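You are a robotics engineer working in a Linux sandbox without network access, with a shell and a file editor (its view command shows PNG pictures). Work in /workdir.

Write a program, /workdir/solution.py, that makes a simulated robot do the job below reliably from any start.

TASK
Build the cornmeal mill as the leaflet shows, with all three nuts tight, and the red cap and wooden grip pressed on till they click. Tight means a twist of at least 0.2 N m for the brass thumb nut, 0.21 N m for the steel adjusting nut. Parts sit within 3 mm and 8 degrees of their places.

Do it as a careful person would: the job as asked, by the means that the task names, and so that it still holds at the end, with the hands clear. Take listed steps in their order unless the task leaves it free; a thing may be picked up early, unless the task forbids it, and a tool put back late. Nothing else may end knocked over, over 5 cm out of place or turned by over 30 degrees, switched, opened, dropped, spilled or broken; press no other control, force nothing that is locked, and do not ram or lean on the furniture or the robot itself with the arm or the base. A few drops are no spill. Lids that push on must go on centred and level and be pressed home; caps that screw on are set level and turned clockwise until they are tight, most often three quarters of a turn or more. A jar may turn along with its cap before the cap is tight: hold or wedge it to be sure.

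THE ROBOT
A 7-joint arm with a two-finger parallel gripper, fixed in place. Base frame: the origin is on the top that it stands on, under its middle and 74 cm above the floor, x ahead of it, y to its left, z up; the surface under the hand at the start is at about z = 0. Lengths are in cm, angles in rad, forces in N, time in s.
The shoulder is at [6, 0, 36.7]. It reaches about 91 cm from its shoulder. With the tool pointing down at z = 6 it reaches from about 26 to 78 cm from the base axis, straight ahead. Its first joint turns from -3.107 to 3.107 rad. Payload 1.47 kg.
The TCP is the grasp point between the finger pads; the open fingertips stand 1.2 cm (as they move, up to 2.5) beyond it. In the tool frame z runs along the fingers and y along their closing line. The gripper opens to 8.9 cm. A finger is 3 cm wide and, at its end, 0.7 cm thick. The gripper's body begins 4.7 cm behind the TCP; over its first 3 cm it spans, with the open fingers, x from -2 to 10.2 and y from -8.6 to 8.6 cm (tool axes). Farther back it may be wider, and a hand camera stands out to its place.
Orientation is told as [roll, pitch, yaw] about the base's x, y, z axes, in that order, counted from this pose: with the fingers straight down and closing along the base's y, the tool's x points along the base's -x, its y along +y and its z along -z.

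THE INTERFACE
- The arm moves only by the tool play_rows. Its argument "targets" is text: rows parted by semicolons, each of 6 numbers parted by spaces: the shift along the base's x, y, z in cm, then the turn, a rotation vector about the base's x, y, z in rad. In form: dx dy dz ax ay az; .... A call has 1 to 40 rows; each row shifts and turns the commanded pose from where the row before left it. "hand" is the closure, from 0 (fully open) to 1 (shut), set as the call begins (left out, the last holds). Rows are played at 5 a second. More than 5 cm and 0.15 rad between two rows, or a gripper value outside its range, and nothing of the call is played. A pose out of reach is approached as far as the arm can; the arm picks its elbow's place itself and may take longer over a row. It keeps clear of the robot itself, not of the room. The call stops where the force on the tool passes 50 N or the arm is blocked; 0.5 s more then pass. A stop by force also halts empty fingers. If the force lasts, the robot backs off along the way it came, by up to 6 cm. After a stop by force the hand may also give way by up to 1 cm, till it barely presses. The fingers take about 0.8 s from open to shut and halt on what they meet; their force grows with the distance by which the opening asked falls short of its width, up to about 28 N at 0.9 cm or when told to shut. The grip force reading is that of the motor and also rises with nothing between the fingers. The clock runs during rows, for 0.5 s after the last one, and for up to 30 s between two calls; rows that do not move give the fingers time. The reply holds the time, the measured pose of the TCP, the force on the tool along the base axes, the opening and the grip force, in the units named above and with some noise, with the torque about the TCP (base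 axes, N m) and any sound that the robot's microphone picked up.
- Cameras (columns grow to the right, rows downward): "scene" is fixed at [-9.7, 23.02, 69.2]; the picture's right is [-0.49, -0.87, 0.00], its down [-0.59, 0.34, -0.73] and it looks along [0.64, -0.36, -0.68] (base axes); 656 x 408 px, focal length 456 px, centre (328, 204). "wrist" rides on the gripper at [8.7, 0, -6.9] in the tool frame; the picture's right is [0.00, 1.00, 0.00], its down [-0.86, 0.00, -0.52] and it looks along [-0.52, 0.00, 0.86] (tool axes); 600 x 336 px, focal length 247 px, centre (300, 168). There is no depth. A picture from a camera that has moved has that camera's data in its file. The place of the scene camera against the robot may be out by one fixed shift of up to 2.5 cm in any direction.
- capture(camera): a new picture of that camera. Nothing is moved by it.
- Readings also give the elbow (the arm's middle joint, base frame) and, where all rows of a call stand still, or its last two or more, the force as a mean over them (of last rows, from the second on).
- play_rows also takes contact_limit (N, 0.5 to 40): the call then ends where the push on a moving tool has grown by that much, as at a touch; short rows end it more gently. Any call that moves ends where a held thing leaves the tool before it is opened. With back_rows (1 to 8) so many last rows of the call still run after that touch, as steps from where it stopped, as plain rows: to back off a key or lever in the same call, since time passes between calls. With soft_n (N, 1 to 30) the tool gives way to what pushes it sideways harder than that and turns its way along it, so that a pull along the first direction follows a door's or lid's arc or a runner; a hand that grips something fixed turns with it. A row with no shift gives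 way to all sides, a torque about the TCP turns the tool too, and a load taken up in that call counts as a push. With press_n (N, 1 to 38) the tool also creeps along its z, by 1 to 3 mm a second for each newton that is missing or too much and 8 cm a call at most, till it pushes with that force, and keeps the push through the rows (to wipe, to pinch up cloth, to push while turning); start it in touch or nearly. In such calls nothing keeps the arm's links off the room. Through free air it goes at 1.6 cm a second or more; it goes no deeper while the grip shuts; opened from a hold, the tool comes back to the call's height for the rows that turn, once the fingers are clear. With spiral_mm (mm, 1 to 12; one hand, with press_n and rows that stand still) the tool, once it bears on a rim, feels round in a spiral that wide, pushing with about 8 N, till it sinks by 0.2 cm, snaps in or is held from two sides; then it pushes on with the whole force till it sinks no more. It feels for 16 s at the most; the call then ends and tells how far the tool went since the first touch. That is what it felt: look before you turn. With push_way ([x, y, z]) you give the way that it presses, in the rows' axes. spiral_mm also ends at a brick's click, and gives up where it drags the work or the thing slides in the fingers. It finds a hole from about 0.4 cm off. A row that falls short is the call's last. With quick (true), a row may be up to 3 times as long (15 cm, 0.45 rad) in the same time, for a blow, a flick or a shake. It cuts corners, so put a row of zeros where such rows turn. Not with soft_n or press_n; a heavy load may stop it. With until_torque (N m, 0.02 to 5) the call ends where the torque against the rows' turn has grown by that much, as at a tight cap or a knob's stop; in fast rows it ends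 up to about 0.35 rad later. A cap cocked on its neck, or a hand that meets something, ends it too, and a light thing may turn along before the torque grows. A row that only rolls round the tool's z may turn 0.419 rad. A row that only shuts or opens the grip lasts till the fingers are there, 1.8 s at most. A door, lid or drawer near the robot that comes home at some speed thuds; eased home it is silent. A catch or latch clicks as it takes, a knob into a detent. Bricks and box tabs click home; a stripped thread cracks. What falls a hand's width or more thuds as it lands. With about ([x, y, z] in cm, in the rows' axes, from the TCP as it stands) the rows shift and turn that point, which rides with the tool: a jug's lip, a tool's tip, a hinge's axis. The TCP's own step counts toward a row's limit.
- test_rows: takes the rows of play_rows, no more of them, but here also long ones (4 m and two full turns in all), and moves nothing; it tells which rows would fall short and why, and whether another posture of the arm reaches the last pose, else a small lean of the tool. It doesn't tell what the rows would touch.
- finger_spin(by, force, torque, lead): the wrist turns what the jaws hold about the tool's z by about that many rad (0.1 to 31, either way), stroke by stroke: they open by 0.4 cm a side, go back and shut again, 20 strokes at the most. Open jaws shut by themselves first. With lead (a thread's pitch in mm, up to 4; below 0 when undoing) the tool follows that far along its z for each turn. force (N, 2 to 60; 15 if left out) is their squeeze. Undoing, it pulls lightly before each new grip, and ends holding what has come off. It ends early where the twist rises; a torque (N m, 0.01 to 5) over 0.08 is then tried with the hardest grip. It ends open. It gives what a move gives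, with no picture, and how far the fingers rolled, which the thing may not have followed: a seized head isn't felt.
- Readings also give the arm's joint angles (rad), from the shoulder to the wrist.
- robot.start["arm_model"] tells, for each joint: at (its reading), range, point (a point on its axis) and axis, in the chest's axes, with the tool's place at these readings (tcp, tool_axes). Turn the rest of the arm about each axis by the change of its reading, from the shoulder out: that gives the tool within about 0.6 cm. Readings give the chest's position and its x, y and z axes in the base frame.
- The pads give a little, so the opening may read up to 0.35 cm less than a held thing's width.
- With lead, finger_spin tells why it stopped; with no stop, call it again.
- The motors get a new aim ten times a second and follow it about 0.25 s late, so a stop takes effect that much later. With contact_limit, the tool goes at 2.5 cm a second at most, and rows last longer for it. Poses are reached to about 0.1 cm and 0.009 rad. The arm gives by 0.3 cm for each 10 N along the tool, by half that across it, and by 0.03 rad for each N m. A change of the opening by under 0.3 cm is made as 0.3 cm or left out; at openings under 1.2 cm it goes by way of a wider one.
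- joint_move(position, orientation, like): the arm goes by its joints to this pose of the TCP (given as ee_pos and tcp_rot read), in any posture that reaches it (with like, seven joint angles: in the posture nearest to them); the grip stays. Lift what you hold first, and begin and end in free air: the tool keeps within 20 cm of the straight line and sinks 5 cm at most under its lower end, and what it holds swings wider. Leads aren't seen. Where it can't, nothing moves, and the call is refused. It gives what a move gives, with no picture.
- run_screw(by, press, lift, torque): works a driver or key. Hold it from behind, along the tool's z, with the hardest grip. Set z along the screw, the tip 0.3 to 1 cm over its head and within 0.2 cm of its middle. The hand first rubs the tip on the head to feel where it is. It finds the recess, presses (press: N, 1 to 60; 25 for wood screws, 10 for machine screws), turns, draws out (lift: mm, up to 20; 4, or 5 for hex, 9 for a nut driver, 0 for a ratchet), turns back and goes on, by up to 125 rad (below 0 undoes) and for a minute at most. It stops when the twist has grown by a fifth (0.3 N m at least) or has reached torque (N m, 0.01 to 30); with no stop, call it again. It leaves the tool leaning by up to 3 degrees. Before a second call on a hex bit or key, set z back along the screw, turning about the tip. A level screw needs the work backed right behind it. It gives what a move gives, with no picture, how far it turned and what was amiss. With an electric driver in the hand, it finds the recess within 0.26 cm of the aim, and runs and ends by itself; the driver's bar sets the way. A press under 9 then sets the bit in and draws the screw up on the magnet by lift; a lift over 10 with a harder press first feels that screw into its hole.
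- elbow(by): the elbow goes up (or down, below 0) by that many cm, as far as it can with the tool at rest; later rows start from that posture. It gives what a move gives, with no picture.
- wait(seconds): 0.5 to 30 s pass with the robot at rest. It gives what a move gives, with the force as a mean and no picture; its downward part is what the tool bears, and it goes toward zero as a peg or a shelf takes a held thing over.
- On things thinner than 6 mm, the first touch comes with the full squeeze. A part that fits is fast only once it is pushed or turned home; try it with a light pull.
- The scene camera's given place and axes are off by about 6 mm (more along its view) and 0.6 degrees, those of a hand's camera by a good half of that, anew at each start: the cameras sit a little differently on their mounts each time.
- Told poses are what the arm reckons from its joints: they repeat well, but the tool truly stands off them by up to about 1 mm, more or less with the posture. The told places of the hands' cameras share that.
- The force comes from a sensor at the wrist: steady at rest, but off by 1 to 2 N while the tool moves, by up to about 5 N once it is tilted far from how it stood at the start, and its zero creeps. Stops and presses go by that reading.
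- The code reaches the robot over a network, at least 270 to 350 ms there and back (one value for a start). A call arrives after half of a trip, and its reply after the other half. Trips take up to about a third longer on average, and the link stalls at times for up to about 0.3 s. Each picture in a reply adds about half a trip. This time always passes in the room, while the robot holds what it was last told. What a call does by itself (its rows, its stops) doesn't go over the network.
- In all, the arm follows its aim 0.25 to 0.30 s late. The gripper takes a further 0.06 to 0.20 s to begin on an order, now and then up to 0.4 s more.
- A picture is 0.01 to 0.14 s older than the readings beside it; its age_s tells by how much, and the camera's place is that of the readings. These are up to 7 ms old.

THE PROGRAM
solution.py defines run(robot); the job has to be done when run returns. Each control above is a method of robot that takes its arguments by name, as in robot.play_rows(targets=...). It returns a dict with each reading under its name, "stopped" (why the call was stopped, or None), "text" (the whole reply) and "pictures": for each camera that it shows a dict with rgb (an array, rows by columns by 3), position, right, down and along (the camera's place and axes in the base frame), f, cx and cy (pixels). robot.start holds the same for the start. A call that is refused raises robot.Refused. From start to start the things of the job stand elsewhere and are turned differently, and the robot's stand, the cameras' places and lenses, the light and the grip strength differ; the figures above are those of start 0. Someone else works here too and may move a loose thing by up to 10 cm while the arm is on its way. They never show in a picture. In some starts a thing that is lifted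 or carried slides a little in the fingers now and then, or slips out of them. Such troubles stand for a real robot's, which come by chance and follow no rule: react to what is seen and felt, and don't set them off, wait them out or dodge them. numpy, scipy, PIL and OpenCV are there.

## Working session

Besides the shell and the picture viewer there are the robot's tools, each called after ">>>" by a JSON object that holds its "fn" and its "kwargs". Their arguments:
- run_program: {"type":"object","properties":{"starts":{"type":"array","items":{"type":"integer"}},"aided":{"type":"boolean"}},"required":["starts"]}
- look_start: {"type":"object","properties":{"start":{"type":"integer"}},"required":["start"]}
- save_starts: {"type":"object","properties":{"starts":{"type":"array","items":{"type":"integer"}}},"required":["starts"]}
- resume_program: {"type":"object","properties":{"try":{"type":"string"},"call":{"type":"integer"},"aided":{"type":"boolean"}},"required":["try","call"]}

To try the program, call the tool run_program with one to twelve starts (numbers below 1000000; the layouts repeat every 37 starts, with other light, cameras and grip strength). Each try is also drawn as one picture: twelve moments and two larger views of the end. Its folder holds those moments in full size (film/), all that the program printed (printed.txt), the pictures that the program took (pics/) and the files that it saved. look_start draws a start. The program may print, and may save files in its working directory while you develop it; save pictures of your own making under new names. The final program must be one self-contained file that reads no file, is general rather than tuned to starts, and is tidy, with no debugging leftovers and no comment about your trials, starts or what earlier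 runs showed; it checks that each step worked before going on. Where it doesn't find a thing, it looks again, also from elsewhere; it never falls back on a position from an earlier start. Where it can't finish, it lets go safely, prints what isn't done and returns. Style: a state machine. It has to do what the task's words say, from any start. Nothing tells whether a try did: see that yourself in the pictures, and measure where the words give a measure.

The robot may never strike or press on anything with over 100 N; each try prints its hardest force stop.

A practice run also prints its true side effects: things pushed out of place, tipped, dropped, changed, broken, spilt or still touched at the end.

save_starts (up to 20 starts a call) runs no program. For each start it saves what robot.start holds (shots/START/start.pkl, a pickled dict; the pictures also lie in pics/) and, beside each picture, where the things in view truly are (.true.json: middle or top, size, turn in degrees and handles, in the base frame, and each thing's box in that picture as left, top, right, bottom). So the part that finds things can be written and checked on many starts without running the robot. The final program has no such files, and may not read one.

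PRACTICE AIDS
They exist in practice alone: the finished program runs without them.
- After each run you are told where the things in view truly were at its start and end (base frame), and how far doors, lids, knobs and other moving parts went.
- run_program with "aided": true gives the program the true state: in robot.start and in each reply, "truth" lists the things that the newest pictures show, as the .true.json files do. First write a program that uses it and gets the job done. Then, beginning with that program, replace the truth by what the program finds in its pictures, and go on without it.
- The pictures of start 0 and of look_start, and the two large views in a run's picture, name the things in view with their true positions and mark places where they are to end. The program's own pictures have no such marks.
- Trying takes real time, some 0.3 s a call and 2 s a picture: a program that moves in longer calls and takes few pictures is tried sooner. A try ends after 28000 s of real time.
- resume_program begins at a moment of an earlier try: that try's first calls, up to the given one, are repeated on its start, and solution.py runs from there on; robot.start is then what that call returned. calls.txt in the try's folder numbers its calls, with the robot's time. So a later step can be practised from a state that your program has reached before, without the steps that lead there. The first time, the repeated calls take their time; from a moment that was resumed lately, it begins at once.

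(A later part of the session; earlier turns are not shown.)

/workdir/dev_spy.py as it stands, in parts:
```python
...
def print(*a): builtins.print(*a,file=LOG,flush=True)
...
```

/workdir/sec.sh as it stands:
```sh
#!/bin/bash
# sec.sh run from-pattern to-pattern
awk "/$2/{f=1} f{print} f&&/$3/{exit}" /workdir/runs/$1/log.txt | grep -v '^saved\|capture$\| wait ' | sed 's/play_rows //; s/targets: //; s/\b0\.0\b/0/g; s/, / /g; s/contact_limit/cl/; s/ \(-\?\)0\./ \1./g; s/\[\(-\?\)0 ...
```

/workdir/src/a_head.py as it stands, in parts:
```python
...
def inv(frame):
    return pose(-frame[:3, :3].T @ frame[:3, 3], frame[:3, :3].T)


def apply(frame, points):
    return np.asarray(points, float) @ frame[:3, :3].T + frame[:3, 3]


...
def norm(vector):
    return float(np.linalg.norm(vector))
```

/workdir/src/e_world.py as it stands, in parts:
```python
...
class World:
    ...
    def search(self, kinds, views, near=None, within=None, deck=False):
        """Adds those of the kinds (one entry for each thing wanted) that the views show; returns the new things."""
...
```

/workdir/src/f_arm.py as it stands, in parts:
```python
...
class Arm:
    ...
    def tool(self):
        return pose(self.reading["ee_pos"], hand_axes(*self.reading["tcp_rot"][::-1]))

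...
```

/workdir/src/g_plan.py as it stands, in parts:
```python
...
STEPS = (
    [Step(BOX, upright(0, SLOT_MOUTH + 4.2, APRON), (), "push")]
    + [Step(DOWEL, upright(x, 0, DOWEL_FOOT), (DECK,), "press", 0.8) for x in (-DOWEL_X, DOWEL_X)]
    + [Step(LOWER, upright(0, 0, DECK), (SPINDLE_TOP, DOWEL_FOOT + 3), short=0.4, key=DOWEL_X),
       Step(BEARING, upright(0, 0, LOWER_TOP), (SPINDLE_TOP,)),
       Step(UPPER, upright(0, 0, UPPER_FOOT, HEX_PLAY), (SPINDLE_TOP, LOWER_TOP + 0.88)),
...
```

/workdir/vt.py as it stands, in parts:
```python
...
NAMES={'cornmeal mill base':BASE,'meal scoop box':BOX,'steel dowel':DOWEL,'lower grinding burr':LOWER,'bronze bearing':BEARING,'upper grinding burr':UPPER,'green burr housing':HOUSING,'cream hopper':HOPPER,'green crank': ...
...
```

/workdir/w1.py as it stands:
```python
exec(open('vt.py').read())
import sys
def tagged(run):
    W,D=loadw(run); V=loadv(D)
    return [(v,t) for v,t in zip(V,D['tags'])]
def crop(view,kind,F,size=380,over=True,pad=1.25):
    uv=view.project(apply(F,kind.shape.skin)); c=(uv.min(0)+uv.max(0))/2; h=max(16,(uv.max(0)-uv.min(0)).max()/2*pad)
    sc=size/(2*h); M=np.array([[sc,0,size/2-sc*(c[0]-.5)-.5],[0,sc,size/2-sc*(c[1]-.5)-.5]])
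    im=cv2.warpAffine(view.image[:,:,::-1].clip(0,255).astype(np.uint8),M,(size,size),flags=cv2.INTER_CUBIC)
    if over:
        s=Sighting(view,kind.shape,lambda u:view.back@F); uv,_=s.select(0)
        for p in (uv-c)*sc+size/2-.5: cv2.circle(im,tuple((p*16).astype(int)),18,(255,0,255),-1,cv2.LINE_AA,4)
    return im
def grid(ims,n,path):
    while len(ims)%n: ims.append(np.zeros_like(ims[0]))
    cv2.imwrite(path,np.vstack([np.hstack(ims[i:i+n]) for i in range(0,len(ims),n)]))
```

```bash
cd /workdir; ./sec.sh 045_start9 '== approach wooden' '== seek' | cut -c1-250 | head -60
```

```text
== approach wooden grip
 #918 t1778.2 {(4 [0 0 0]) hand: .5168539325842697} -> [51.35 31.09 25.1] [.002 .499 -2.538] F [-1.0 .1 .7] M [-.06 -.12 -.05] o 4.36 0 
 #919 t1779.4 {(1 [-.048 -.049 1.518 -.002 -0 .001])} -> [51.28 31.09 26.52] [.002 .499 -2.538] F [-1.0 .4 .8] M [-.08 -.11 -.07] o 4.36 .1 
 #920 t1781.6 joint_move {like: [.57 .74 -.06 1.22 -.11 .97 .58]} -> [68.44 33.92 26.57] [-.003 .25 3.14] F [-.9 0 .3] M [-.01 -.13 -.01] o 4.36 0 [.574 .744 -.066 1.218 -.094 .965 .576] 
 #921 t1783.6 {(5 [0 .001 -15.0])} -> [68.4 33.89 11.55] [.002 .248 -3.141] F [-1.1 -.1 .2] M [0 -.16 -.02] o 4.36 .1 
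confirm wooden grip .81 [ .039 .056 -. ] -0
 #924 t1787.6 {(4 [.039 .056 -3.211]) cl: 5} -> [68.46 33.96 8.4] [0 .25 -3.141] F [-.9 0 .3] M [-.02 -.13 .01] o 4.36 .1 
confirm wooden grip .74 [ .023 -.006 -. ] 0
== grasp wooden grip
 #927 t1790.6 {(1 [.012 -.003 0])} -> [68.44 33.96 8.38] [0 .25 -3.141] F [-.9 -.1 .4] M [0 -.13 0] o 4.36 0 
 #928 t1793.5 {(10 [0 0 -2.789]) cl: 5} -> [68.45 33.96 5.59] [0 .25 -3.141] F [-.8 0 .4] M [-.01 -.13 -.02] o 4.36 0 
 #929 t1795.6 {(4 [0 0 0]) hand: 1.0} -> [68.44 33.97 5.62] [0 .25 -3.141] F [-.8 .3 .6] M [-.02 -.13 -.02] o 2.99 27.8 
held .62 [ .029 .006 -.044] [.001 .001 . ]
 #932 t1799.5 {(6 [0 0 3.0])} -> [68.41 33.96 8.51] [0 .248 -3.141] F [-1.0 .1 .2] M [-.03 -.15 -.03] o 2.99 28.1 || grip[69.0 34.0 5.7] y0 t0 z3.3
== aim wooden grip
 #933 t1802.0 {(7 [-.072 -.059 20.92 -0 .002 0])} -> [68.37 33.85 29.58] [0 .249 -3.141] F [-.6 -.3 .2] M [.04 -.11 -.01] o 2.97 27.6 || grip[68.9 33.8 26.9] y-3 t4 z24.4
 #934 t1803.7 joint_move {like: [.56 .47 -.03 1.56 -.05 .87 .23]} -> [62.66 32.52 30.06] [-.002 .248 -2.814] F [-.8 -.1 .3] M [0 -.12 -.02] o 2.97 27.6 [.553 .468 -.023 1.566 -.049 .866 .234] || grip[63.2 32.7 27.4] y16 t4 z24.9
 #935 t1805.3 joint_move {like: [.53 .23 .01 1.93 .04 .74 -.14]} -> [55.42 30.2 29.47] [.004 .246 -2.485] F [-.7 .1 .8] M [-.05 -.1 -.04] o 2.97 27.8 [.545 .229 -.003 1.929 .038 .74 -.141] || grip[55.9 30.5 26.8] y35 t4 z24.2
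 #936 t1806.6 {(2 [.002 .001 -3.721 -0 0 0])} -> [55.5 30.22 25.82] [0 .251 -2.487] F [-.7 -.2 .7] M [0 -.12 -.03] o 2.97 27.5 || grip[56.0 30.5 23.1] y35 t4 z20.6
track .28 .47 [-.917 -.583 -.305]
base .84 [.053 .019 .024] [-.001 . . ]
rider .73 [-.044 .078 . ] -.011
 #939 t1810.0 {(3 [1.984 1.668 -.407 .186 -.242 .001])} -> [57.42 31.92 25.31] [.002 .553 -2.486] F [-.9 0 .8] M [-.04 -.07 -.05] o 2.97 28.1 || grip[58.5 32.7 22.9] y35 t18 z20.1
== insert wooden grip
true hold ('wooden crank grip' array([ .26 .15 -.02]) 18)
 #940 t1811.4 {(3 [0 0 -1.2]) cl: 5} -> [57.51 31.88 24.23] [0 .553 -2.486] F [-1.2 .2 1.4] M [-.07 -.1 -.06] o 2.97 27.4 || grip[58.6 32.6 21.8] y35 t18 z19.0
 #941 t1813.3 {(11 [0 0 -.8]) cl: 3.5} -> [57.51 31.89 24.22] [0 .553 -2.486] F [-1.1 0 1.9] M [-.05 -.11 -.06] o 2.97 27.4 row 5: touch 
lowered [.033 .002 2.661] [-1.1 . 1.9]
track .47 .53 [ .062 -.088 -.008]
lowered [.033 .002 2.661] [-1.1 . 1.6]
 #944 t1828.8 {(2 [0 0 0]) press_n: 6 spiral_mm: 3 } -> [58.43 31.45 21.66] [.038 .586 -2.475] F [-.2 -.1 2.2] M [-.06 -.17 -.08] o 2.97 28.1 row 2: it sank and bears again or is held from two sides; the tool went since the first touch: [.9
lowered [ 1.177 -.47 .141] [-.2 -.1 2.2]
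== release wooden grip
true hold ('wooden crank grip' array([.24 .14 .09]) 22)
 #945 t1831.0 {(4 [0 0 0]) hand: .5168539325842697} -> [58.43 31.45 21.66] [.038 .586 -2.475] F [-1.0 .2 .7] M [-.06 -.12 -.06] o 4.29 .1 heard: thud thud || grip[79.2 33.6 1.8] y105 t83 z-0.2
 #946 t1832.6 {(4 [-.111 .012 2.498])} -> [58.25 31.5 24.09] [.038 .587 -2.473] F [-1.2 .3 .7] M [-.07 -.11 -.06] o 4.29 .1 
== press wooden grip
 #947 t1834.0 {(2 [-.103 .043 5.904 -0 .001 .001])} -> [58.15 31.42 29.98] [.038 .584 -2.475] F [-1.1 -.1 .5] M [-.01 -.14 -.05] o 4.29 .1 
 #948 t1837.3 joint_move {like: [.56 .52 -0 1.41 -0 1.21 1.73]} -> [58.33 32.5 30.06] [.002 0 1.962] F [-.6 -.3 .2] M [.03 -.12 -.01] o 4.29 .1 [.553 .527 .002 1.4 0 1.216 1.737] 
 #949 t1838.5 {(2 [.003 .002 -3.923])} -> [58.27 32.48 26.18] [.002 -.002 1.963] F [-.8 -.1 .8] M [-.01 -.14 -.01] o 4.29 0 
 #950 t1840.7 {(4 [0 0 0]) hand: 1.0} -> [58.26 32.48 26.17] [.002 -.002 1.963] F [-.8 -.2 .4] M [.01 -.13 -.01] o 0 22.4 
 #951 t1842.6 {(5 [0 0 -1.6]) cl: 4} -> [58.29 32.5 24.52] [.004 0 1.963] F [-.7 0 .6] M [-.01 -.13 -.02] o 0 22.4 
 #952 t1847.0 {(18 [0 0 -1.041]) cl: 4} -> [58.3 32.48 23.46] [.002 -.002 1.963] F [-.5 -.1 .3] M [-.01 -.1 -.01] o 0 22.8 
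pressed 0 [ .006 -.044 -.539] [-.5 -.1 .3]
 #953 t1848.1 {(1 [0 0 -.039])} -> [58.31 32.48 23.48] [.002 -.002 1.963] F [-.5 -.1 .1] M [0 -.1 -.01] o 0 22.7 
 #954 t1849.2 {(1 [0 0 2.0])} -> [58.3 32.5 25.37] [.004 -.002 1.963] F [-.6 -.2 -.3] M [0 -.1 0] o 0 22.6 
press: the wooden grip is not on its seat
== recover wooden grip
 #955 t1851.2 {(3 [0 0 3.0]) cl: 8} -> [58.31 32.46 28.39] [.002 -.002 1.963] F [-.3 0 0] M [-.01 -.07 -.02] o 0 23.3 
== choose wooden grip
== seek wooden grip
```

```bash
cd /workdir && ./sec.sh 045_start8 '== insert housing' '== advance' | cut -c1-250 | head -40; echo; ./sec.sh 045_start9 '== aim crank' '== recover' | cut -c1-250 | head -50
```

```text
== insert housing
true hold ('green burr housing' array([ . -.01 -.06]) 0)
 #323 t601.7 {(3 [0 0 -1.2]) cl: 5} -> [48.83 30.97 28.26] [.005 .605 2.995] F [-.5 .1 -1.3] M [-.01 -.01 -.05] o 5.08 26.8 || housing[49.5 30.9 23.6] y3 t0 z20.7
 #324 t604.8 {(11 [0 0 -.8]) cl: 3.5} -> [48.81 30.95 27.47] [.005 .607 2.995] F [-.6 -.2 -1.1] M [.03 -.02 -.01] o 5.08 26.2 || housing[49.4 30.8 22.8] y3 t0 z19.9
 #325 t610.3 {(23 [0 0 -9.95]) cl: 5} -> [48.78 30.98 17.58] [.005 .607 2.997] F [-.5 -.1 -1.3] M [.02 0 -.02] o 5.08 26.6 || housing[49.4 30.9 12.9] y3 t0 z10.0
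 #326 t613.1 {(10 [0 0 -.8]) cl: 3.5} -> [48.83 31.01 16.83] [.005 .607 2.997] F [-.3 -.3 -1.1] M [.05 .04 -.01] o 5.08 26.2 || housing[49.4 30.9 12.1] y3 t0 z9.2
 #327 t614.4 {(2 [0 0 -.5]) cl: 5} -> [48.82 30.99 16.28] [.005 .605 2.995] F [-.1 -.2 -1.2] M [.02 .04 -.02] o 5.08 26.8 || housing[49.4 30.9 11.6] y3 t0 z8.7
 #328 t617.2 {(11 [0 0 -.8]) cl: 3.5} -> [48.87 30.97 15.99] [.005 .605 2.995] F [-.2 -.3 -1.0] M [.04 .04 -.01] o 5.08 26.2 row 9: touch || housing[49.5 30.8 11.3] y3 t0 z8.4
lowered [-.064 .003 2.304] [-.2 -.3 -1. ]
track .36 .36 [-.024 -.004 -.004]
lowered [-.109 .042 2.285] [-.2 . -.9]
 #331 t624.4 {(2 [0 0 0]) press_n: 6 spiral_mm: 3 } -> [49.24 31.19 15.25] [.014 .632 3.011] F [1.7 -.1 -1.5] M [.03 -.12 0] o 5.08 26.7 row 2: it sank and bears again or is held from two sides; the tool went since the first touch: [.39 .16
lowered [.5 .148 1.583] [ 1.7 -.1 -1.5]
 #332 t625.9 {(3 [0 0 .5])} -> [49.24 31.22 15.82] [.014 .63 3.011] F [-.5 -.5 -1.5] M [.06 -.04 .01] o 5.08 26.4 || housing[49.7 31.1 11.1] y3 t5 z7.4
 #333 t626.9 {(1 [.148 -.091 .084 .012 .02 0])} -> [49.35 31.09 15.88] [-.002 .611 3.007] F [-.3 -.3 -1.4] M [.03 -.03 -.01] o 5.08 26.2 || housing[49.7 31.0 11.2] y4 t6 z7.3
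 #334 t629.0 {(6 [0 0 -.431]) cl: 3.5} -> [49.38 31.12 15.46] [-.002 .611 3.007] F [-.4 -.5 -1.2] M [.04 0 .01] o 5.08 26.8 || housing[49.8 31.1 10.8] y4 t6 z6.9
 #335 t630.6 {(4 [0 0 -1.42]) cl: 5} -> [49.47 31.1 15.05] [0 .612 3.007] F [1.1 -.9 -.7] M [0 -.05 -.01] o 5.08 26.5 row 4: touch || housing[49.8 31.1 10.4] y4 t7 z6.3
 #336 t632.6 {(3 [-.002 -.157 -.124 0 0 .25]) cl: 8} -> [49.04 31.18 15.11] [-.007 .602 -3.027] F [-4.9 .8 2.0] M [.15 .08 -.2] o 5.05 26.9 || housing[49.8 31.1 10.1] y7 t8 z6.0
 #337 t634.1 {(5 [.043 .309 -.25 0 0 -.5]) cl: 8} -> [49.01 30.84 15.38] [-.002 .607 -3.107] F [-4.6 -12.5 7.7] M [-.37 .08 -.07] o 3.4 7.4 row 3: touch || burr[49.5 30.8 12.4] y9 t0 z8.1; housing[49.6 31.2 9.6] y7 t9 z5.9
 #338 t635.5 {(2 [.024 .312 .327 0 0 -.174])} -> [49.24 30.69 15.38] [.019 .606 3.007] F [-.5 -14.2 3.2] M [-.37 .03 .16] o 2.73 27.9 || burr[49.5 30.8 12.5] y6 t1 z8.1; housing[49.5 31.3 9.7] y6 t11 z6.0
wriggled 7.566515569642874 7.893541872575987
insert: the housing has left the fingers
== recover housing
 #339 t638.1 {(4 [0 0 0]) hand: .2584269662921349} -> [49.23 30.69 15.37] [.023 .606 3.009] F [-.5 -.3 .9] M [.04 -.02 0] o 6.56 .1 || burr[49.5 30.9 12.4] y6 t0 z8.1; housing[49.5 30.9 9.1] y6 t0 z6.2
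 #340 t640.0 {(4 [-.132 -.377 2.502 -.013 .007 -.007])} -> [48.88 31.39 18.07] [.011 .598 3.005] F [-.3 0 .7] M [0 -.01 -.03] o 6.56 0 
 #341 t642.1 {(3 [0 0 3.0]) cl: 8} -> [48.9 31.37 21.06] [.013 .598 3.004] F [-.5 0 .7] M [0 -.03 -.03] o 6.56 0 
== check housing
 #342 t643.6 {(3 [0 0 4.89])} -> [48.88 31.36 25.97] [.011 .598 3.004] F [-.3 -.2 .7] M [.03 -.02 -.02] o 6.56 .1 
check .73 [-.01 .042 .024] -.005 .003
== advance housing

== aim crank
 #658 t1218.5 {(8 [.068 -.109 21.139 -.001 .002 -0])} -> [77.66 12.82 27.04] [.003 .246 2.445] F [-.6 0 -1.6] M [0 -.1 .02] o 3.43 27.7 || crank[79.9 9.8 25.9] y-55 t0 z24.1
 #659 t1220.3 joint_move {like: [.51 .52 -.06 1.51 -.18 .94 .85]} -> [65.65 26.21 28.62] [.004 .251 2.852] F [-.5 .2 -.7] M [0 -.08 -.01] o 3.43 27.8 [.48 .518 -.019 1.511 -.204 .941 .86] || crank[69.0 24.3 27.5] y-31 t0 z25.7
 #660 t1222.8 joint_move {like: [.75 .13 -.04 2.12 -.21 .69 .72]} -> [47.45 32.91 27.0] [.002 .244 -3.005] F [-.8 .1 -.7] M [-.03 -.12 -.01] o 3.43 28.1 [.726 .129 -.016 2.121 -.206 .696 .719] || crank[51.3 32.5 25.8] y-7 t1 z24.0
 #661 t1224.5 {(1 [.007 .007 -2.155 -0 0 -0])} -> [47.43 32.91 24.9] [.002 .244 -3.005] F [-.6 .2 -.6] M [-.03 -.09 -.01] o 3.43 27.6 || crank[51.3 32.5 23.7] y-7 t1 z21.8
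track .67 .69 [ .046 -.058 -.012]
base .77 [ .03 -. .02] [-.001 . -. ]
rider .5 [ .027 .039 -. ] .048
 #664 t1228.3 {(4 [3.235 .431 .02 0 0 .155])} -> [50.69 33.43 24.93] [.003 .249 -2.848] F [-.5 .1 -.6] M [-.03 -.07 -.01] o 3.43 27.7 || crank[54.5 33.7 23.7] y2 t1 z21.9
== insert crank
true hold ('green crank' array([ .13 .1 -.06]) 1)
 #665 t1229.8 {(3 [0 0 -1.2]) cl: 5} -> [50.71 33.32 23.69] [.003 .251 -2.85] F [-.6 .2 -.6] M [-.04 -.08 -.02] o 3.43 28.3 || crank[54.5 33.5 22.5] y2 t1 z20.6
 #666 t1232.8 {(11 [0 0 -.8]) cl: 3.5} -> [50.64 33.4 22.94] [.003 .25 -2.85] F [-.9 0 -.6] M [-.01 -.12 -.01] o 3.43 28.1 || crank[54.5 33.6 21.7] y2 t1 z19.9
 #667 t1235.1 {(7 [0 0 -2.93]) cl: 5} -> [50.65 33.36 19.92] [.003 .25 -2.85] F [-.6 0 -.5] M [-.01 -.07 -.01] o 3.43 28.3 || crank[54.5 33.6 18.7] y2 t1 z16.8
 #668 t1237.8 {(11 [0 0 -.8]) cl: 3.5} -> [50.73 33.33 19.61] [.005 .25 -2.85] F [-.8 .1 -.6] M [-.07 -.12 -.02] o 3.17 28.4 row 9: touch || bearing[50.8 33.5 8.5] y-11 t0 z8.0; burr[50.8 33.5 12.4] y-142 t0 z8.1; crank[54.6 32.7 17.5] y-13
lowered [.087 .002 1.12 ] [-.8 .1 -.6]
track .08 .09 [-.014 -.009 -.011]
lowered [.059 .003 1.161] [ .3 -1.8 -1.1]
 #671 t1254.1 {(2 [0 0 0]) press_n: 6 spiral_mm: 3 } -> [50.59 33.12 19.22] [-.033 .297 -2.871] F [-.9 .6 1.5] M [-.04 -.21 -.02] o 3.12 27.9 row 2: it sank and bears again or is held from two sides; the tool went since the first touch: [-.
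lowered [ .05 -.071 .749] [-.9 .6 1.5]
 #672 t1255.7 {(3 [0 0 .5])} -> [50.62 33.18 19.75] [-.033 .295 -2.873] F [-.9 .4 -.5] M [-.06 -.11 -.02] o 3.12 27.9 || bearing[50.8 33.4 8.5] y-10 t0 z8.0; burr[50.8 33.4 12.4] y-133 t0 z8.1; crank[54.6 32.6 17.8] y-13 t12 z15.0
 #673 t1256.8 {(1 [.107 .137 .048 -.047 .037 -.001])} -> [50.73 33.26 19.76] [.007 .246 -2.862] F [-.7 -.1 -.5] M [.01 -.08 0] o 3.12 27.5 || crank[54.6 32.5 17.7] y-14 t14 z14.6
 #674 t1259.1 {(8 [0 0 -.609]) cl: 3.5} -> [50.74 33.31 19.56] [.007 .246 -2.86] F [-1.2 -.4 .5] M [.01 -.09 0] o 3.12 28.2 row 7: touch || crank[54.6 32.6 17.5] y-14 t14 z14.4
lowered [ .088 -.03 1.069] [-1.2 -.4 .5]
track .1 .11 [-.351 .131 -.301]
lowered [ .098 -.03 1.069] [-1.2 -.2 .2]
 #677 t1274.5 {(2 [0 0 0]) press_n: 6 spiral_mm: 5 } -> [50.64 33.21 19.23] [-.021 .272 -2.868] F [-.9 0 .7] M [-.04 -.17 -.02] o 3.12 27.7 row 2: it sank and bears again or is held from two sides; the tool went since the first touch: [-.07
lowered [ .039 -.033 .749] [-.9 . .7]
 #678 t1276.0 {(3 [0 0 .5])} -> [50.66 33.21 19.74] [-.021 .272 -2.868] F [-.5 .3 -.6] M [-.06 -.07 -.01] o 3.12 27.6 
 #679 t1277.0 {(1 [.046 .085 .018 -.029 .016 -0])} -> [50.76 33.33 19.78] [.003 .248 -2.861] F [-.8 .1 -.8] M [-.02 -.13 -.01] o 3.12 27.6 || crank[54.7 32.6 17.8] y-14 t13 z14.8
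 #680 t1279.2 {(8 [0 0 -.588]) cl: 3.5} -> [50.74 33.35 19.58] [.003 .248 -2.861] F [-1.3 -.1 .5] M [-.01 -.1 0] o 3.12 28.3 row 7: touch || crank[54.7 32.6 17.6] y-14 t13 z14.6
lowered [.09 .023 1.09 ] [-1.3 -.1 .5]
track .08 .07 [ .004 -.025 -.011]
lowered [.1 .023 1.09 ] [-1.4 -.1 . ]
 #683 t1287.8 {(2 [0 0 0]) press_n: 6 spiral_mm: 5 } -> [50.58 33.17 19.24] [-.009 .271 -2.861] F [-.3 1.1 .9] M [-.03 -.2 -.02] o 3.12 27.5 row 2: it sank and bears again or is held from two sides; the tool went since the first touch: [-.2
lowered [-.015 -.105 .758] [-.3 1.1 .9]
 #684 t1289.3 {(3 [0 0 .5])} -> [50.56 33.18 19.75] [-.009 .269 -2.862] F [0 .8 -.7] M [-.02 -.09 -.02] o 3.12 28.0 || burr[50.8 33.4 12.4] y-134 t0 z8.1; crank[54.5 32.5 17.8] y-13 t12 z14.9
 #685 t1290.3 {(1 [.052 .052 .017 -.018 .018 -0])} -> [50.62 33.23 19.85] [.005 .244 -2.859] F [-.2 .5 -.2] M [-.04 -.08 -.01] o 3.12 28.4 || crank[54.5 32.5 17.9] y-14 t13 z14.9
 #686 t1293.6 {(8 [0 0 -.597]) cl: 3.5} -> [50.62 33.22 19.29] [.003 .246 -2.859] F [-.3 2.2 1.5] M [.01 -.11 0] o 3.12 27.9 || burr[50.8 33.4 12.4] y-134 t1 z8.1; crank[54.5 32.5 17.3] y-14 t13 z14.3
 #687 t1294.9 {(1 [0 0 -.37]) cl: 5} -> [50.64 33.23 19.27] [.003 .251 -2.859] F [-.3 1.6 1.0] M [-.02 -.25 -.01] o 3.12 28.0 row 1: touch || crank[54.6 32.5 17.3] y-14 t13 z14.4
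 #688 t1296.4 {(3 [.029 -.068 -.12 0 0 .25]) cl: 8} -> [50.66 33.19 19.26] [.009 .25 -2.611] F [.6 2.4 2.1] M [-.01 -.27 -.04] o 3.12 28.0 || burr[50.8 33.3 12.4] y-119 t0 z8.1; crank[54.7 33.5 17.3] y1 t13 z14.4
 #689 t1298.3 {(5 [-.04 .141 -.24 0 0 -.5]) cl: 8} -> [50.66 33.34 19.27] [.004 .255 -3.112] F [-1.4 .8 6.7] M [-.03 -.19 .03] o 3.12 28.4 || bearing[50.8 33.4 8.5] y-11 t0 z8.0; burr[50.9 33.4 12.4] y-147 t0 z8.1; crank[54.3 31.7 17.3] y-2
 #690 t1299.7 {(3 [.011 -.073 -.12 0 0 .25]) cl: 8} -> [50.69 33.32 19.27] [.009 .253 -2.861] F [-1.9 .1 9.2] M [0 -.21 -.04] o 3.12 28.2 || burr[50.9 33.4 12.4] y-134 t0 z8.1; crank[54.6 32.6 17.3] y-14 t12 z14.4
wriggled 16.35029373864297 16.350958282494712
lowered [ .059 -.02 .781] [-1.9 .1 9.2]
track .08 .08 [-.007 -.008 -.01 ]
lowered [ .065 -.018 .772] [-2.2 .2 9.1]
 #693 t1318.8 {(2 [0 0 0]) press_n: 6 spiral_mm: 5 } -> [50.57 33.07 19.22] [-.04 .278 -2.841] F [6.7 10.2 .9] M [.22 -.37 -.05] o 3.12 28.1 the tool went since the first touch: [-.12 -.23 -.05] || burr[50.8 33.4 12.4] y-131 t1 z8.1; crank[
lowered [-.036 -.107 .742] [ 6.7 10.2 .9]
 #694 t1320.2 {(3 [0 0 .5])} -> [50.56 32.98 19.26] [-.039 .274 -2.84] F [10.8 12.5 -6.6] M [.29 -.44 -.04] o 3.12 28.3 || base[50.6 31.6 10.3] y-8 t0 z0.0; dowel[52.7 33.2 6.4] y-82 t2 z4.8; burr[50.9 33.4 7.1] y-8 t0 z6.2; burr[50.8 33.3 
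```

```bash
cd /workdir && cat > y2.py <<'E'
import re,glob,sys,numpy as np
# for every grasp: tool yaw relative to the part, opening, and how the part moved in the fingers till release
key={'crank':'crank','housing':'housing','lower burr':'burr','upper burr':'burr','wooden grip':'grip','red cap':'cap','spacer':'spacer','bearing':'bearing','hopper':'hopper','dowel':'dowel','scoop box':'box','thumb nut':'nut','adjusting nut':'nut'}
want=sys.argv[1]
for f in sorted(glob.glob('runs/0[3-9][0-9]_*/log.txt')):
    L=open(f).read().split('\n'); on=False; out=[]
    for l in L:
        if l.startswith('== grasp '+want): on=True; out=[]
        elif l.startswith(('== release','== screw','== recover','== choose','== align')) and on:
            on=False; print(f[5:-8],' | '.join(out))
        if on and l.startswith('held'): out.append(l[:9]+l[l.rindex('['):])
        if on and l.startswith('track'): out.append(l)
        m=re.search(r'-> \[([^]]*)\] \[([^]]*)\].* o ([\d.]+) ',l)
        p=re.findall(key[want]+r'\[([^]]*)\] y(-?\d+) t(\d+) z([-\d.]+)',l)
        if on and m and p:
            P=np.array(eval(m[1])); r=eval(m[2]); q=min(p,key=lambda q:np.linalg.norm(np.array(eval(q[0]))-P))
            s=f"y{(int(q[1])-np.degrees(r[2])+180)%360-180:.0f} t{q[2]} dz{P[2]-eval(q[0])[2]:.1f} o{m[3]}"
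            k=(round(((int(q[1])-np.degrees(r[2])+180)%360-180)),int(q[2]),P[2]-eval(q[0])[2],float(m[3]))
            if not [o for o in out if o[0]=='y'] : s=f"y(tilt{r[1]:.2f}) "+s; out.append(s); k0=k
            elif abs(k[0]-k0[0])>2 or abs(k[1]-k0[1])>2 or abs(k[2]-k0[2])>.25 or abs(k[3]-k0[3])>.1: out.append(s+' @'+l.split()[0]); k0=k
E
python3 y2.py crank | cut -c1-260; echo; python3 y2.py housing | cut -c1-260
```

```text
030_start2 held [-0.[-0.     0.001  0.001] | y(tilt-0.00) y-15 t0 dz0.7 o3.46 | track [ 0.025 -0.002 -0.092 -0.001 -0.008  0.002] (0.5662600519763418, 0.6848249027237354) (0.554748494343304, 0.6926070038910506)
031_start1 held [-0.[-0.001  0.005 -0.   ] | y(tilt-0.01) y-179 t0 dz0.8 o3.55 | track [-0.021  0.003 -0.034 -0.003 -0.002  0.004] (0.6574448882777257, 0.9307359307359307) (0.6724252035130562, 0.9307359307359307)
031_start4 y(tilt0.50) y-15 t0 dz1.2 o3.43 | held [-0.[0.    0.002 0.005] | track [-0.033 -0.009  0.067 -0.004 -0.019  0.012] (0.6428868588326383, 0.596078431372549) (0.6666753320396687, 0.6015625)
038_start5 held 0.61[ 0.002  0.004 -0.005] | y(tilt0.50) y14 t0 dz1.1 o3.48 | track 0.63 0.64 [-0.055  0.046 -0.006] | track 0.57 0.57 [-0.013  0.017  0.003] | y31 t6 dz1.6 o3.13 @#684
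038_start6 held 0.63[0.001 0.002 0.002] | y(tilt-0.00) y-179 t0 dz0.8 o3.57 | track 0.6 0.6 [-0.041  0.013 -0.014]
038_start7 held 0.69[0.001 0.    0.001] | y(tilt-0.00) y-166 t0 dz0.9 o3.47 | track 0.61 0.62 [-0.042  0.044 -0.01 ]
045_start0 held 0.69[-0.003 -0.002 -0.002] | y(tilt0.25) y15 t0 dz1.1 o3.44 | track 0.69 0.7 [-0.063  0.083 -0.009]
045_start16 held 0.56[ 0.004 -0.    -0.   ] | y(tilt0.25) y-178 t0 dz1.2 o3.55 | track 0.49 0.49 [ 0.065 -0.073  0.001]
045_start2 y(tilt0.00) y-15 t0 dz0.9 o3.46 | held 0.66[ 0.004 -0.001 -0.007] | track 0.58 0.58 [ 0.016 -0.05  -0.009]
045_start4 y(tilt0.50) y-16 t0 dz1.2 o3.43 | held 0.69[-0.003  0.002 -0.004] | y-31 t4 dz1.5 o3.12 @#660 | track 0.24 0.32 [-0.168 -0.054 -0.147] | track 0.17 0.19 [ 0.074 -0.111  0.   ] | track 0.15 0.17 [ 0.074 -0.142  0.   ] | track 0.17 0.18 [ 0.068 -0.102
045_start8 y(tilt0.00) y-165 t0 dz0.8 o3.43 | held 0.65[ 0.001 -0.002 -0.003] | track 0.66 0.79 [ 0.088 -0.103 -0.003] | y-156 t0 dz0.8 o3.27 @#721
045_start9 y(tilt0.25) y165 t0 dz1.1 o3.43 | held 0.72[0.002 0.001 0.006] | track 0.67 0.69 [ 0.046 -0.058 -0.012] | y150 t14 dz2.1 o3.17 @#668 | track 0.08 0.09 [-0.014 -0.009 -0.011] | track 0.1 0.11 [-0.351  0.131 -0.301] | track 0.08 0.07 [ 0.004 -0.025 -0

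031_start1 y(tilt0.60) y-150 t0 dz4.2 o5.15 | held [ 0.[-0.    -0.003  0.002] | track [ 0.08  -0.003 -0.075  0.001  0.002 -0.002] (0.7534226428386567, 0.7793296089385475) (0.7454605315114714, 0.7877094972067039)
031_start4 held [-0.[-0.002  0.001  0.002] | y(tilt0.60) y120 t0 dz4.1 o5.15 | track [ 0.034 -0.003 -0.055  0.003  0.003  0.002] (0.7214403444966102, 0.6918604651162791) (0.7271820579005607, 0.6909620991253644)
034_start0 y(tilt0.60) y-165 t0 dz4.1 o5.16 | held 0.76[-0.005  0.002  0.003] | track 0.75 0.75 [-0.042 -0.001 -0.006]
038_start5 held 0.76[-0.001  0.001  0.002] | y(tilt0.60) y164 t0 dz4.0 o5.16 | track 0.7 0.7 [ 0.042 -0.058  0.   ]
038_start6 held 0.72[-0.002  0.003  0.001] | y(tilt0.60) y-150 t0 dz4.1 o5.16 | track 0.72 0.72 [ 0.005 -0.012 -0.001]
038_start7 held 0.7 [-0.002  0.001  0.002] | y(tilt0.60) y-165 t0 dz4.1 o5.17 | track 0.67 0.68 [-0.037  0.06   0.001]
045_start0 y(tilt0.60) y-165 t0 dz4.1 o5.16 | held 0.74[-0.003  0.003 -0.   ] | track 0.74 0.74 [-0.025 -0.008 -0.005]
045_start16 held 0.8 [-0.001  0.002  0.006] | y(tilt0.60) y105 t0 dz4.1 o5.15 | track 0.74 0.74 [ 0.041 -0.055 -0.003]
045_start2 held 0.74[ 0.004 -0.002 -0.002] | y(tilt0.60) y-180 t0 dz4.1 o5.18 | y180 t0 dz4.1 o5.18 @#332 | y-180 t0 dz4.1 o5.18 @#333 | track 0.74 0.73 [ 0.071 -0.07   0.002]
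045_start4 y(tilt0.60) y120 t0 dz4.1 o5.15 | held 0.74[-0.001  0.001 -0.004] | track 0.72 0.72 [-0.057  0.01  -0.003]
045_start8 held 0.71[ 0.003  0.    -0.   ] | y(tilt0.60) y-165 t0 dz4.0 o5.16 | y-169 t1 dz4.7 o5.08 @#318 | track 0.19 0.41 [-0.361  0.415 -0.011] | track 0.36 0.36 [-0.024 -0.004 -0.004] | y-170 t6 dz4.7 o5.08 @#331 | y-180 t8 dz5.0 o5.05 @#336 | y-175 t9 dz
045_start9 y(tilt0.60) y180 t0 dz4.1 o5.19 | held 0.77[-0.002  0.001  0.003] | y-180 t0 dz4.1 o5.19 @#323 | y179 t0 dz4.1 o5.19 @#324 | track 0.77 0.76 [ 0.027 -0.041 -0.003]
```

```bash
cd /workdir && for k in "scoop box" dowel "lower burr" bearing "upper burr" "thumb nut" hopper spacer "adjusting nut" "wooden grip" "red cap"; do echo "== $k"; python3 y2.py "$k" | grep '^0\(38\|4[5-9]\)' | sed 's/ | y-\?1[78][0-9] t0 dz[0-9.]* o[0-9.]* @#[0-9]*//g' | grep '@' | cut -c1-330; done; grep -h '^track' runs/038*/log.txt runs/045*/log.txt | awk '$3-$2>0.08' | head -30
```

```text
== scoop box
038_start0 held 0.63[0. 0. 0.] | y(tilt0.00) y-90 t0 dz1.8 o1.6 | y-88 t2 dz10.6 o0.0 @#90
038_start5 y(tilt0.00) y-90 t0 dz1.8 o1.59 | held 0.62[0. 0. 0.] | y-90 t3 dz2.2 o1.59 @#68 | track 0.64 0.65 [ 0.012 -0.041 -0.007] | y-90 t0 dz1.8 o1.59 @#74
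038_start6 y(tilt-0.00) y-90 t0 dz1.8 o1.59 | held 0.61[0. 0. 0.] | y-90 t4 dz2.1 o1.59 @#72 | track 0.6 0.62 [-0.002 -0.066 -0.009] | y-89 t0 dz1.8 o1.59 @#79
038_start7 held 0.65[0. 0. 0.] | y(tilt0.00) y-90 t0 dz1.9 o1.6 | y-90 t4 dz2.1 o1.6 @#68 | track 0.65 0.66 [-0.003 -0.064 -0.013] | y-90 t1 dz1.8 o1.6 @#74
045_start0 y(tilt0.00) y-90 t0 dz1.8 o1.6 | held 0.65[0. 0. 0.] | y-90 t3 dz2.1 o1.6 @#68 | track 0.58 0.6 [-0.002 -0.022 -0.008] | y-90 t0 dz1.8 o1.6 @#74
045_start16 y(tilt-0.00) y-90 t0 dz1.9 o1.6 | held 0.55[0. 0. 0.] | y-90 t4 dz2.2 o1.6 @#67 | track 0.55 0.58 [-0.002  0.192  0.003] | y-90 t0 dz1.9 o1.6 @#74
045_start2 held 0.65[0. 0. 0.] | y(tilt0.00) y-90 t0 dz2.0 o1.58 | y-90 t4 dz2.2 o1.58 @#69 | track 0.66 0.64 [-0.003 -0.113 -0.009] | y-90 t0 dz1.9 o1.58 @#76
045_start4 held 0.63[0. 0. 0.] | y(tilt0.00) y-90 t0 dz1.8 o1.61 | y-90 t3 dz2.1 o1.61 @#72 | track 0.63 0.65 [ 0.012 -0.014  0.004] | y-90 t0 dz1.8 o1.61 @#78
045_start8 held 0.61[0. 0. 0.] | y(tilt0.00) y-90 t0 dz1.9 o1.59 | y-89 t3 dz2.2 o1.59 @#65 | track 0.61 0.62 [0.005 0.081 0.002] | y-90 t0 dz1.9 o1.59 @#71
045_start9 held 0.59[0. 0. 0.] | y(tilt0.00) y-90 t0 dz1.9 o1.61 | y-90 t3 dz2.1 o1.61 @#68 | track 0.56 0.64 [0.003 0.204 0.008] | y-90 t7 dz2.5 o1.61 @#71 | y-90 t4 dz2.2 o1.61 @#73 | y-90 t0 dz1.9 o1.61 @#74
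== dowel
038_start5 y(tilt-0.40) y105 t1 dz2.5 o1.0 | held 0.35[ 0.003 -0.001 -0.003] | y105 t4 dz2.5 o1.0 @#105 | track 0.35 0.35 [-0.005 -0.006  0.   ]
045_start0 y(tilt-0.40) y105 t1 dz2.5 o1.0 | held 0.38[-0.002  0.001  0.   ] | y105 t4 dz2.5 o1.0 @#159 | track 0.33 0.34 [ 0.009  0.04  -0.002]
045_start4 held 0.35[ 0.     0.005 -0.002] | y(tilt-0.40) y105 t0 dz2.5 o0.99 | track 0.26 0.28 [-0.022 -0.088  0.006] | y105 t3 dz2.6 o0.99 @#117
== lower burr
045_start8 held 0.83[-0.001  0.005 -0.001] | y(tilt0.59) y30 t0 dz2.0 o5.81 | y33 t0 dz2.0 o5.75 @#209 | track 0.73 0.74 [-0.088 -0.06  -0.002] | track 0.48 0.5 [-0.114 -0.011  0.002]
== bearing
038_start5 held 0.76[-0.001  0.001  0.001] | y(tilt0.60) y-165 t0 dz2.6 o2.13 | track 0.76 0.76 [-0.02   0.022  0.001] | y-165 t1 dz2.9 o2.13 @#267
038_start6 y(tilt0.60) y-167 t0 dz2.5 o2.12 | held 0.7 [ 0.001 -0.002 -0.001] | y-161 t46 dz2.1 o2.12 @#251 | y-167 t0 dz2.5 o2.12 @#252 | track 0.74 0.76 [-0.059  0.098  0.005]
== upper burr
045_start0 held 0.58[-0.     0.002 -0.002] | y(tilt0.50) y28 t0 dz3.9 o2.28 | y25 t1 dz4.0 o2.28 @#284 | track 0.58 0.62 [-0.006  0.29   0.024]
== thumb nut
045_start16 held 0.55[-0.001 -0.002 -0.004] | y(tilt-0.25) y150 t0 dz2.3 o2.61 | y156 t0 dz2.2 o2.57 @#519 | track 0.69 0.69 [-0.006  0.027  0.004]
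045_start16 held 0.65[-0.001  0.002 -0.002] | y(tilt0.00) y96 t0 dz2.1 o2.57 | y101 t0 dz2.0 o2.54 @#549 | track 0.68 0.68 [-0.005 -0.012  0.008]
045_start8 held 0.56[ 0.    -0.     0.003] | y(tilt-0.25) y150 t0 dz2.2 o2.59 | y146 t0 dz2.1 o2.59 @#530 | track 0.7 0.7 [-0.004  0.039  0.003]
045_start8 y(tilt-0.00) y-125 t0 dz2.0 o2.59 | held 0.53[-0.004  0.003 -0.003] | track 0.6 0.6 [-0.017 -0.002  0.004] | y-129 t0 dz2.0 o2.57 @#562
== hopper
045_start16 y(tilt0.00) y-150 t1 dz2.9 o0.62 | held 0.64[0.004 0.    0.002] | y-148 t1 dz3.1 o0.59 @#671 | track 0.19 0.71 [-0.01   0.486  0.009] | track 0.58 0.66 [ 0.011 -0.157 -0.003]
045_start9 held 0.65[ 0.001 -0.003  0.   ] | y(tilt0.00) y-150 t1 dz3.0 o0.64 | y-148 t2 dz3.4 o0.59 @#627 | track 0.13 0.7 [0.161 0.942 0.031] | track 0.71 0.71 [0.087 0.059 0.02 ]
== spacer
== adjusting nut
038_start7 y(tilt-0.25) y-119 t0 dz2.2 o3.2 | held 0.64[-0.004 -0.    -0.001] | track 0.63 0.63 [-0.006  0.029  0.007] | y-119 t0 dz2.2 o4.39 @#739
== wooden grip
045_start9 held 0.62[0.001 0.001 0.   ] | y(tilt0.25) y180 t0 dz2.8 o2.99 | y177 t4 dz2.7 o2.97 @#933 | track 0.28 0.47 [-0.917 -0.583 -0.305] | y177 t18 dz2.4 o2.97 @#939 | track 0.47 0.53 [ 0.062 -0.088 -0.008] | y176 t22 dz2.3 o2.97 @#944
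045_start9 y(tilt0.50) y-102 t92 dz4.0 o0.0 | held 0.33[ 0.004 -0.003  0.002] | y-79 t83 dz3.9 o4.29 @#994
045_start9 y(tilt0.50) y-88 t90 dz4.0 o0.0 | held 0.41[-0.003 -0.002 -0.002] | y-55 t83 dz3.9 o4.29 @#1012
045_start9 y(tilt0.50) y-73 t91 dz4.0 o0.0 | held 0.34[ 0.     0.001 -0.   ] | y31 t83 dz3.9 o4.29 @#1026
== red cap
038_start7 y(tilt0.25) y135 t0 dz2.2 o1.76 | held 0.4 [0.002 0.    0.001] | track 0.38 0.38 [-0.016  0.042 -0.004] | y135 t3 dz2.3 o1.76 @#907
track 0.14 0.3 [-0.037 -0.117  0.005]
track 0.21 0.37 [-0.032 -0.099  0.005]
track 0.19 0.71 [-0.01   0.486  0.009]
track 0.58 0.66 [ 0.011 -0.157 -0.003]
track 0.32 0.69 [ 0.032  0.198 -0.001]
track 0.18 0.35 [-0.056 -0.139  0.003]
track 0.56 0.66 [-0.021 -0.107  0.003]
track 0.24 0.32 [-0.168 -0.054 -0.147]
track 0.19 0.31 [-0.026 -0.085  0.004]
track 0.19 0.41 [-0.361  0.415 -0.011]
track 0.66 0.79 [ 0.088 -0.103 -0.003]
track 0.13 0.7 [0.161 0.942 0.031]
track 0.28 0.47 [-0.917 -0.583 -0.305]
```

```bash
cd /workdir && export OMP_NUM_THREADS=1 OPENBLAS_NUM_THREADS=1 && cat > y3.py <<'E'
exec(open('w1.py').read())
ims=[]
for run,done,ns in (('045_start9',13,(931,938)),('045_start8',6,None),('045_start4',10,None)):
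    n=0
    for v,t in tagged(run):
        if t['done']==done and (t['state'] in('aim',) or t['state']=='grasp') and n<2:
            n+=1; kind=STEPS[done].kind
            if t['held'] is None: F=t['frame']; H=inv(v.tool)@F
            else: F=v.tool@H
            print(run,t['n'],t['state'],[ (x['centre'],x['yaw'],x['tilt']) for x in t['truth'] if NAMES.get(x['name']) is kind],apply(F,kind.shape.middle))
            ims.append(crop(v,kind,F,440,pad=1.1))
grid([ims[i] for i in (0,2,4,1,3,5)],3,'v.png')
E
python3 y3.py
```

```text
045_start9 931 grasp [([69.0, 34.0, 2.8], 0.0, 0)] [69.076 33.968  2.8  ]
045_start9 938 aim [([56.0, 30.5, 23.1], 35.0, 4)] [56.028 30.595 22.98 ]
045_start8 313 grasp [([74.5, 39.0, 3.3], 0.0, 0)] [74.534 39.015  3.31 ]
045_start8 321 aim [([44.7, 31.6, 24.2], 2.0, 1)] [44.703 31.661 24.895]
045_start4 659 grasp [([79.1, 12.2, 1.8], -179.0, 0)] [79.149 12.113  1.75 ]
045_start4 666 aim [([49.3, 24.1, 23.5], -130.0, 4)] [50.251 23.834 23.705]
```

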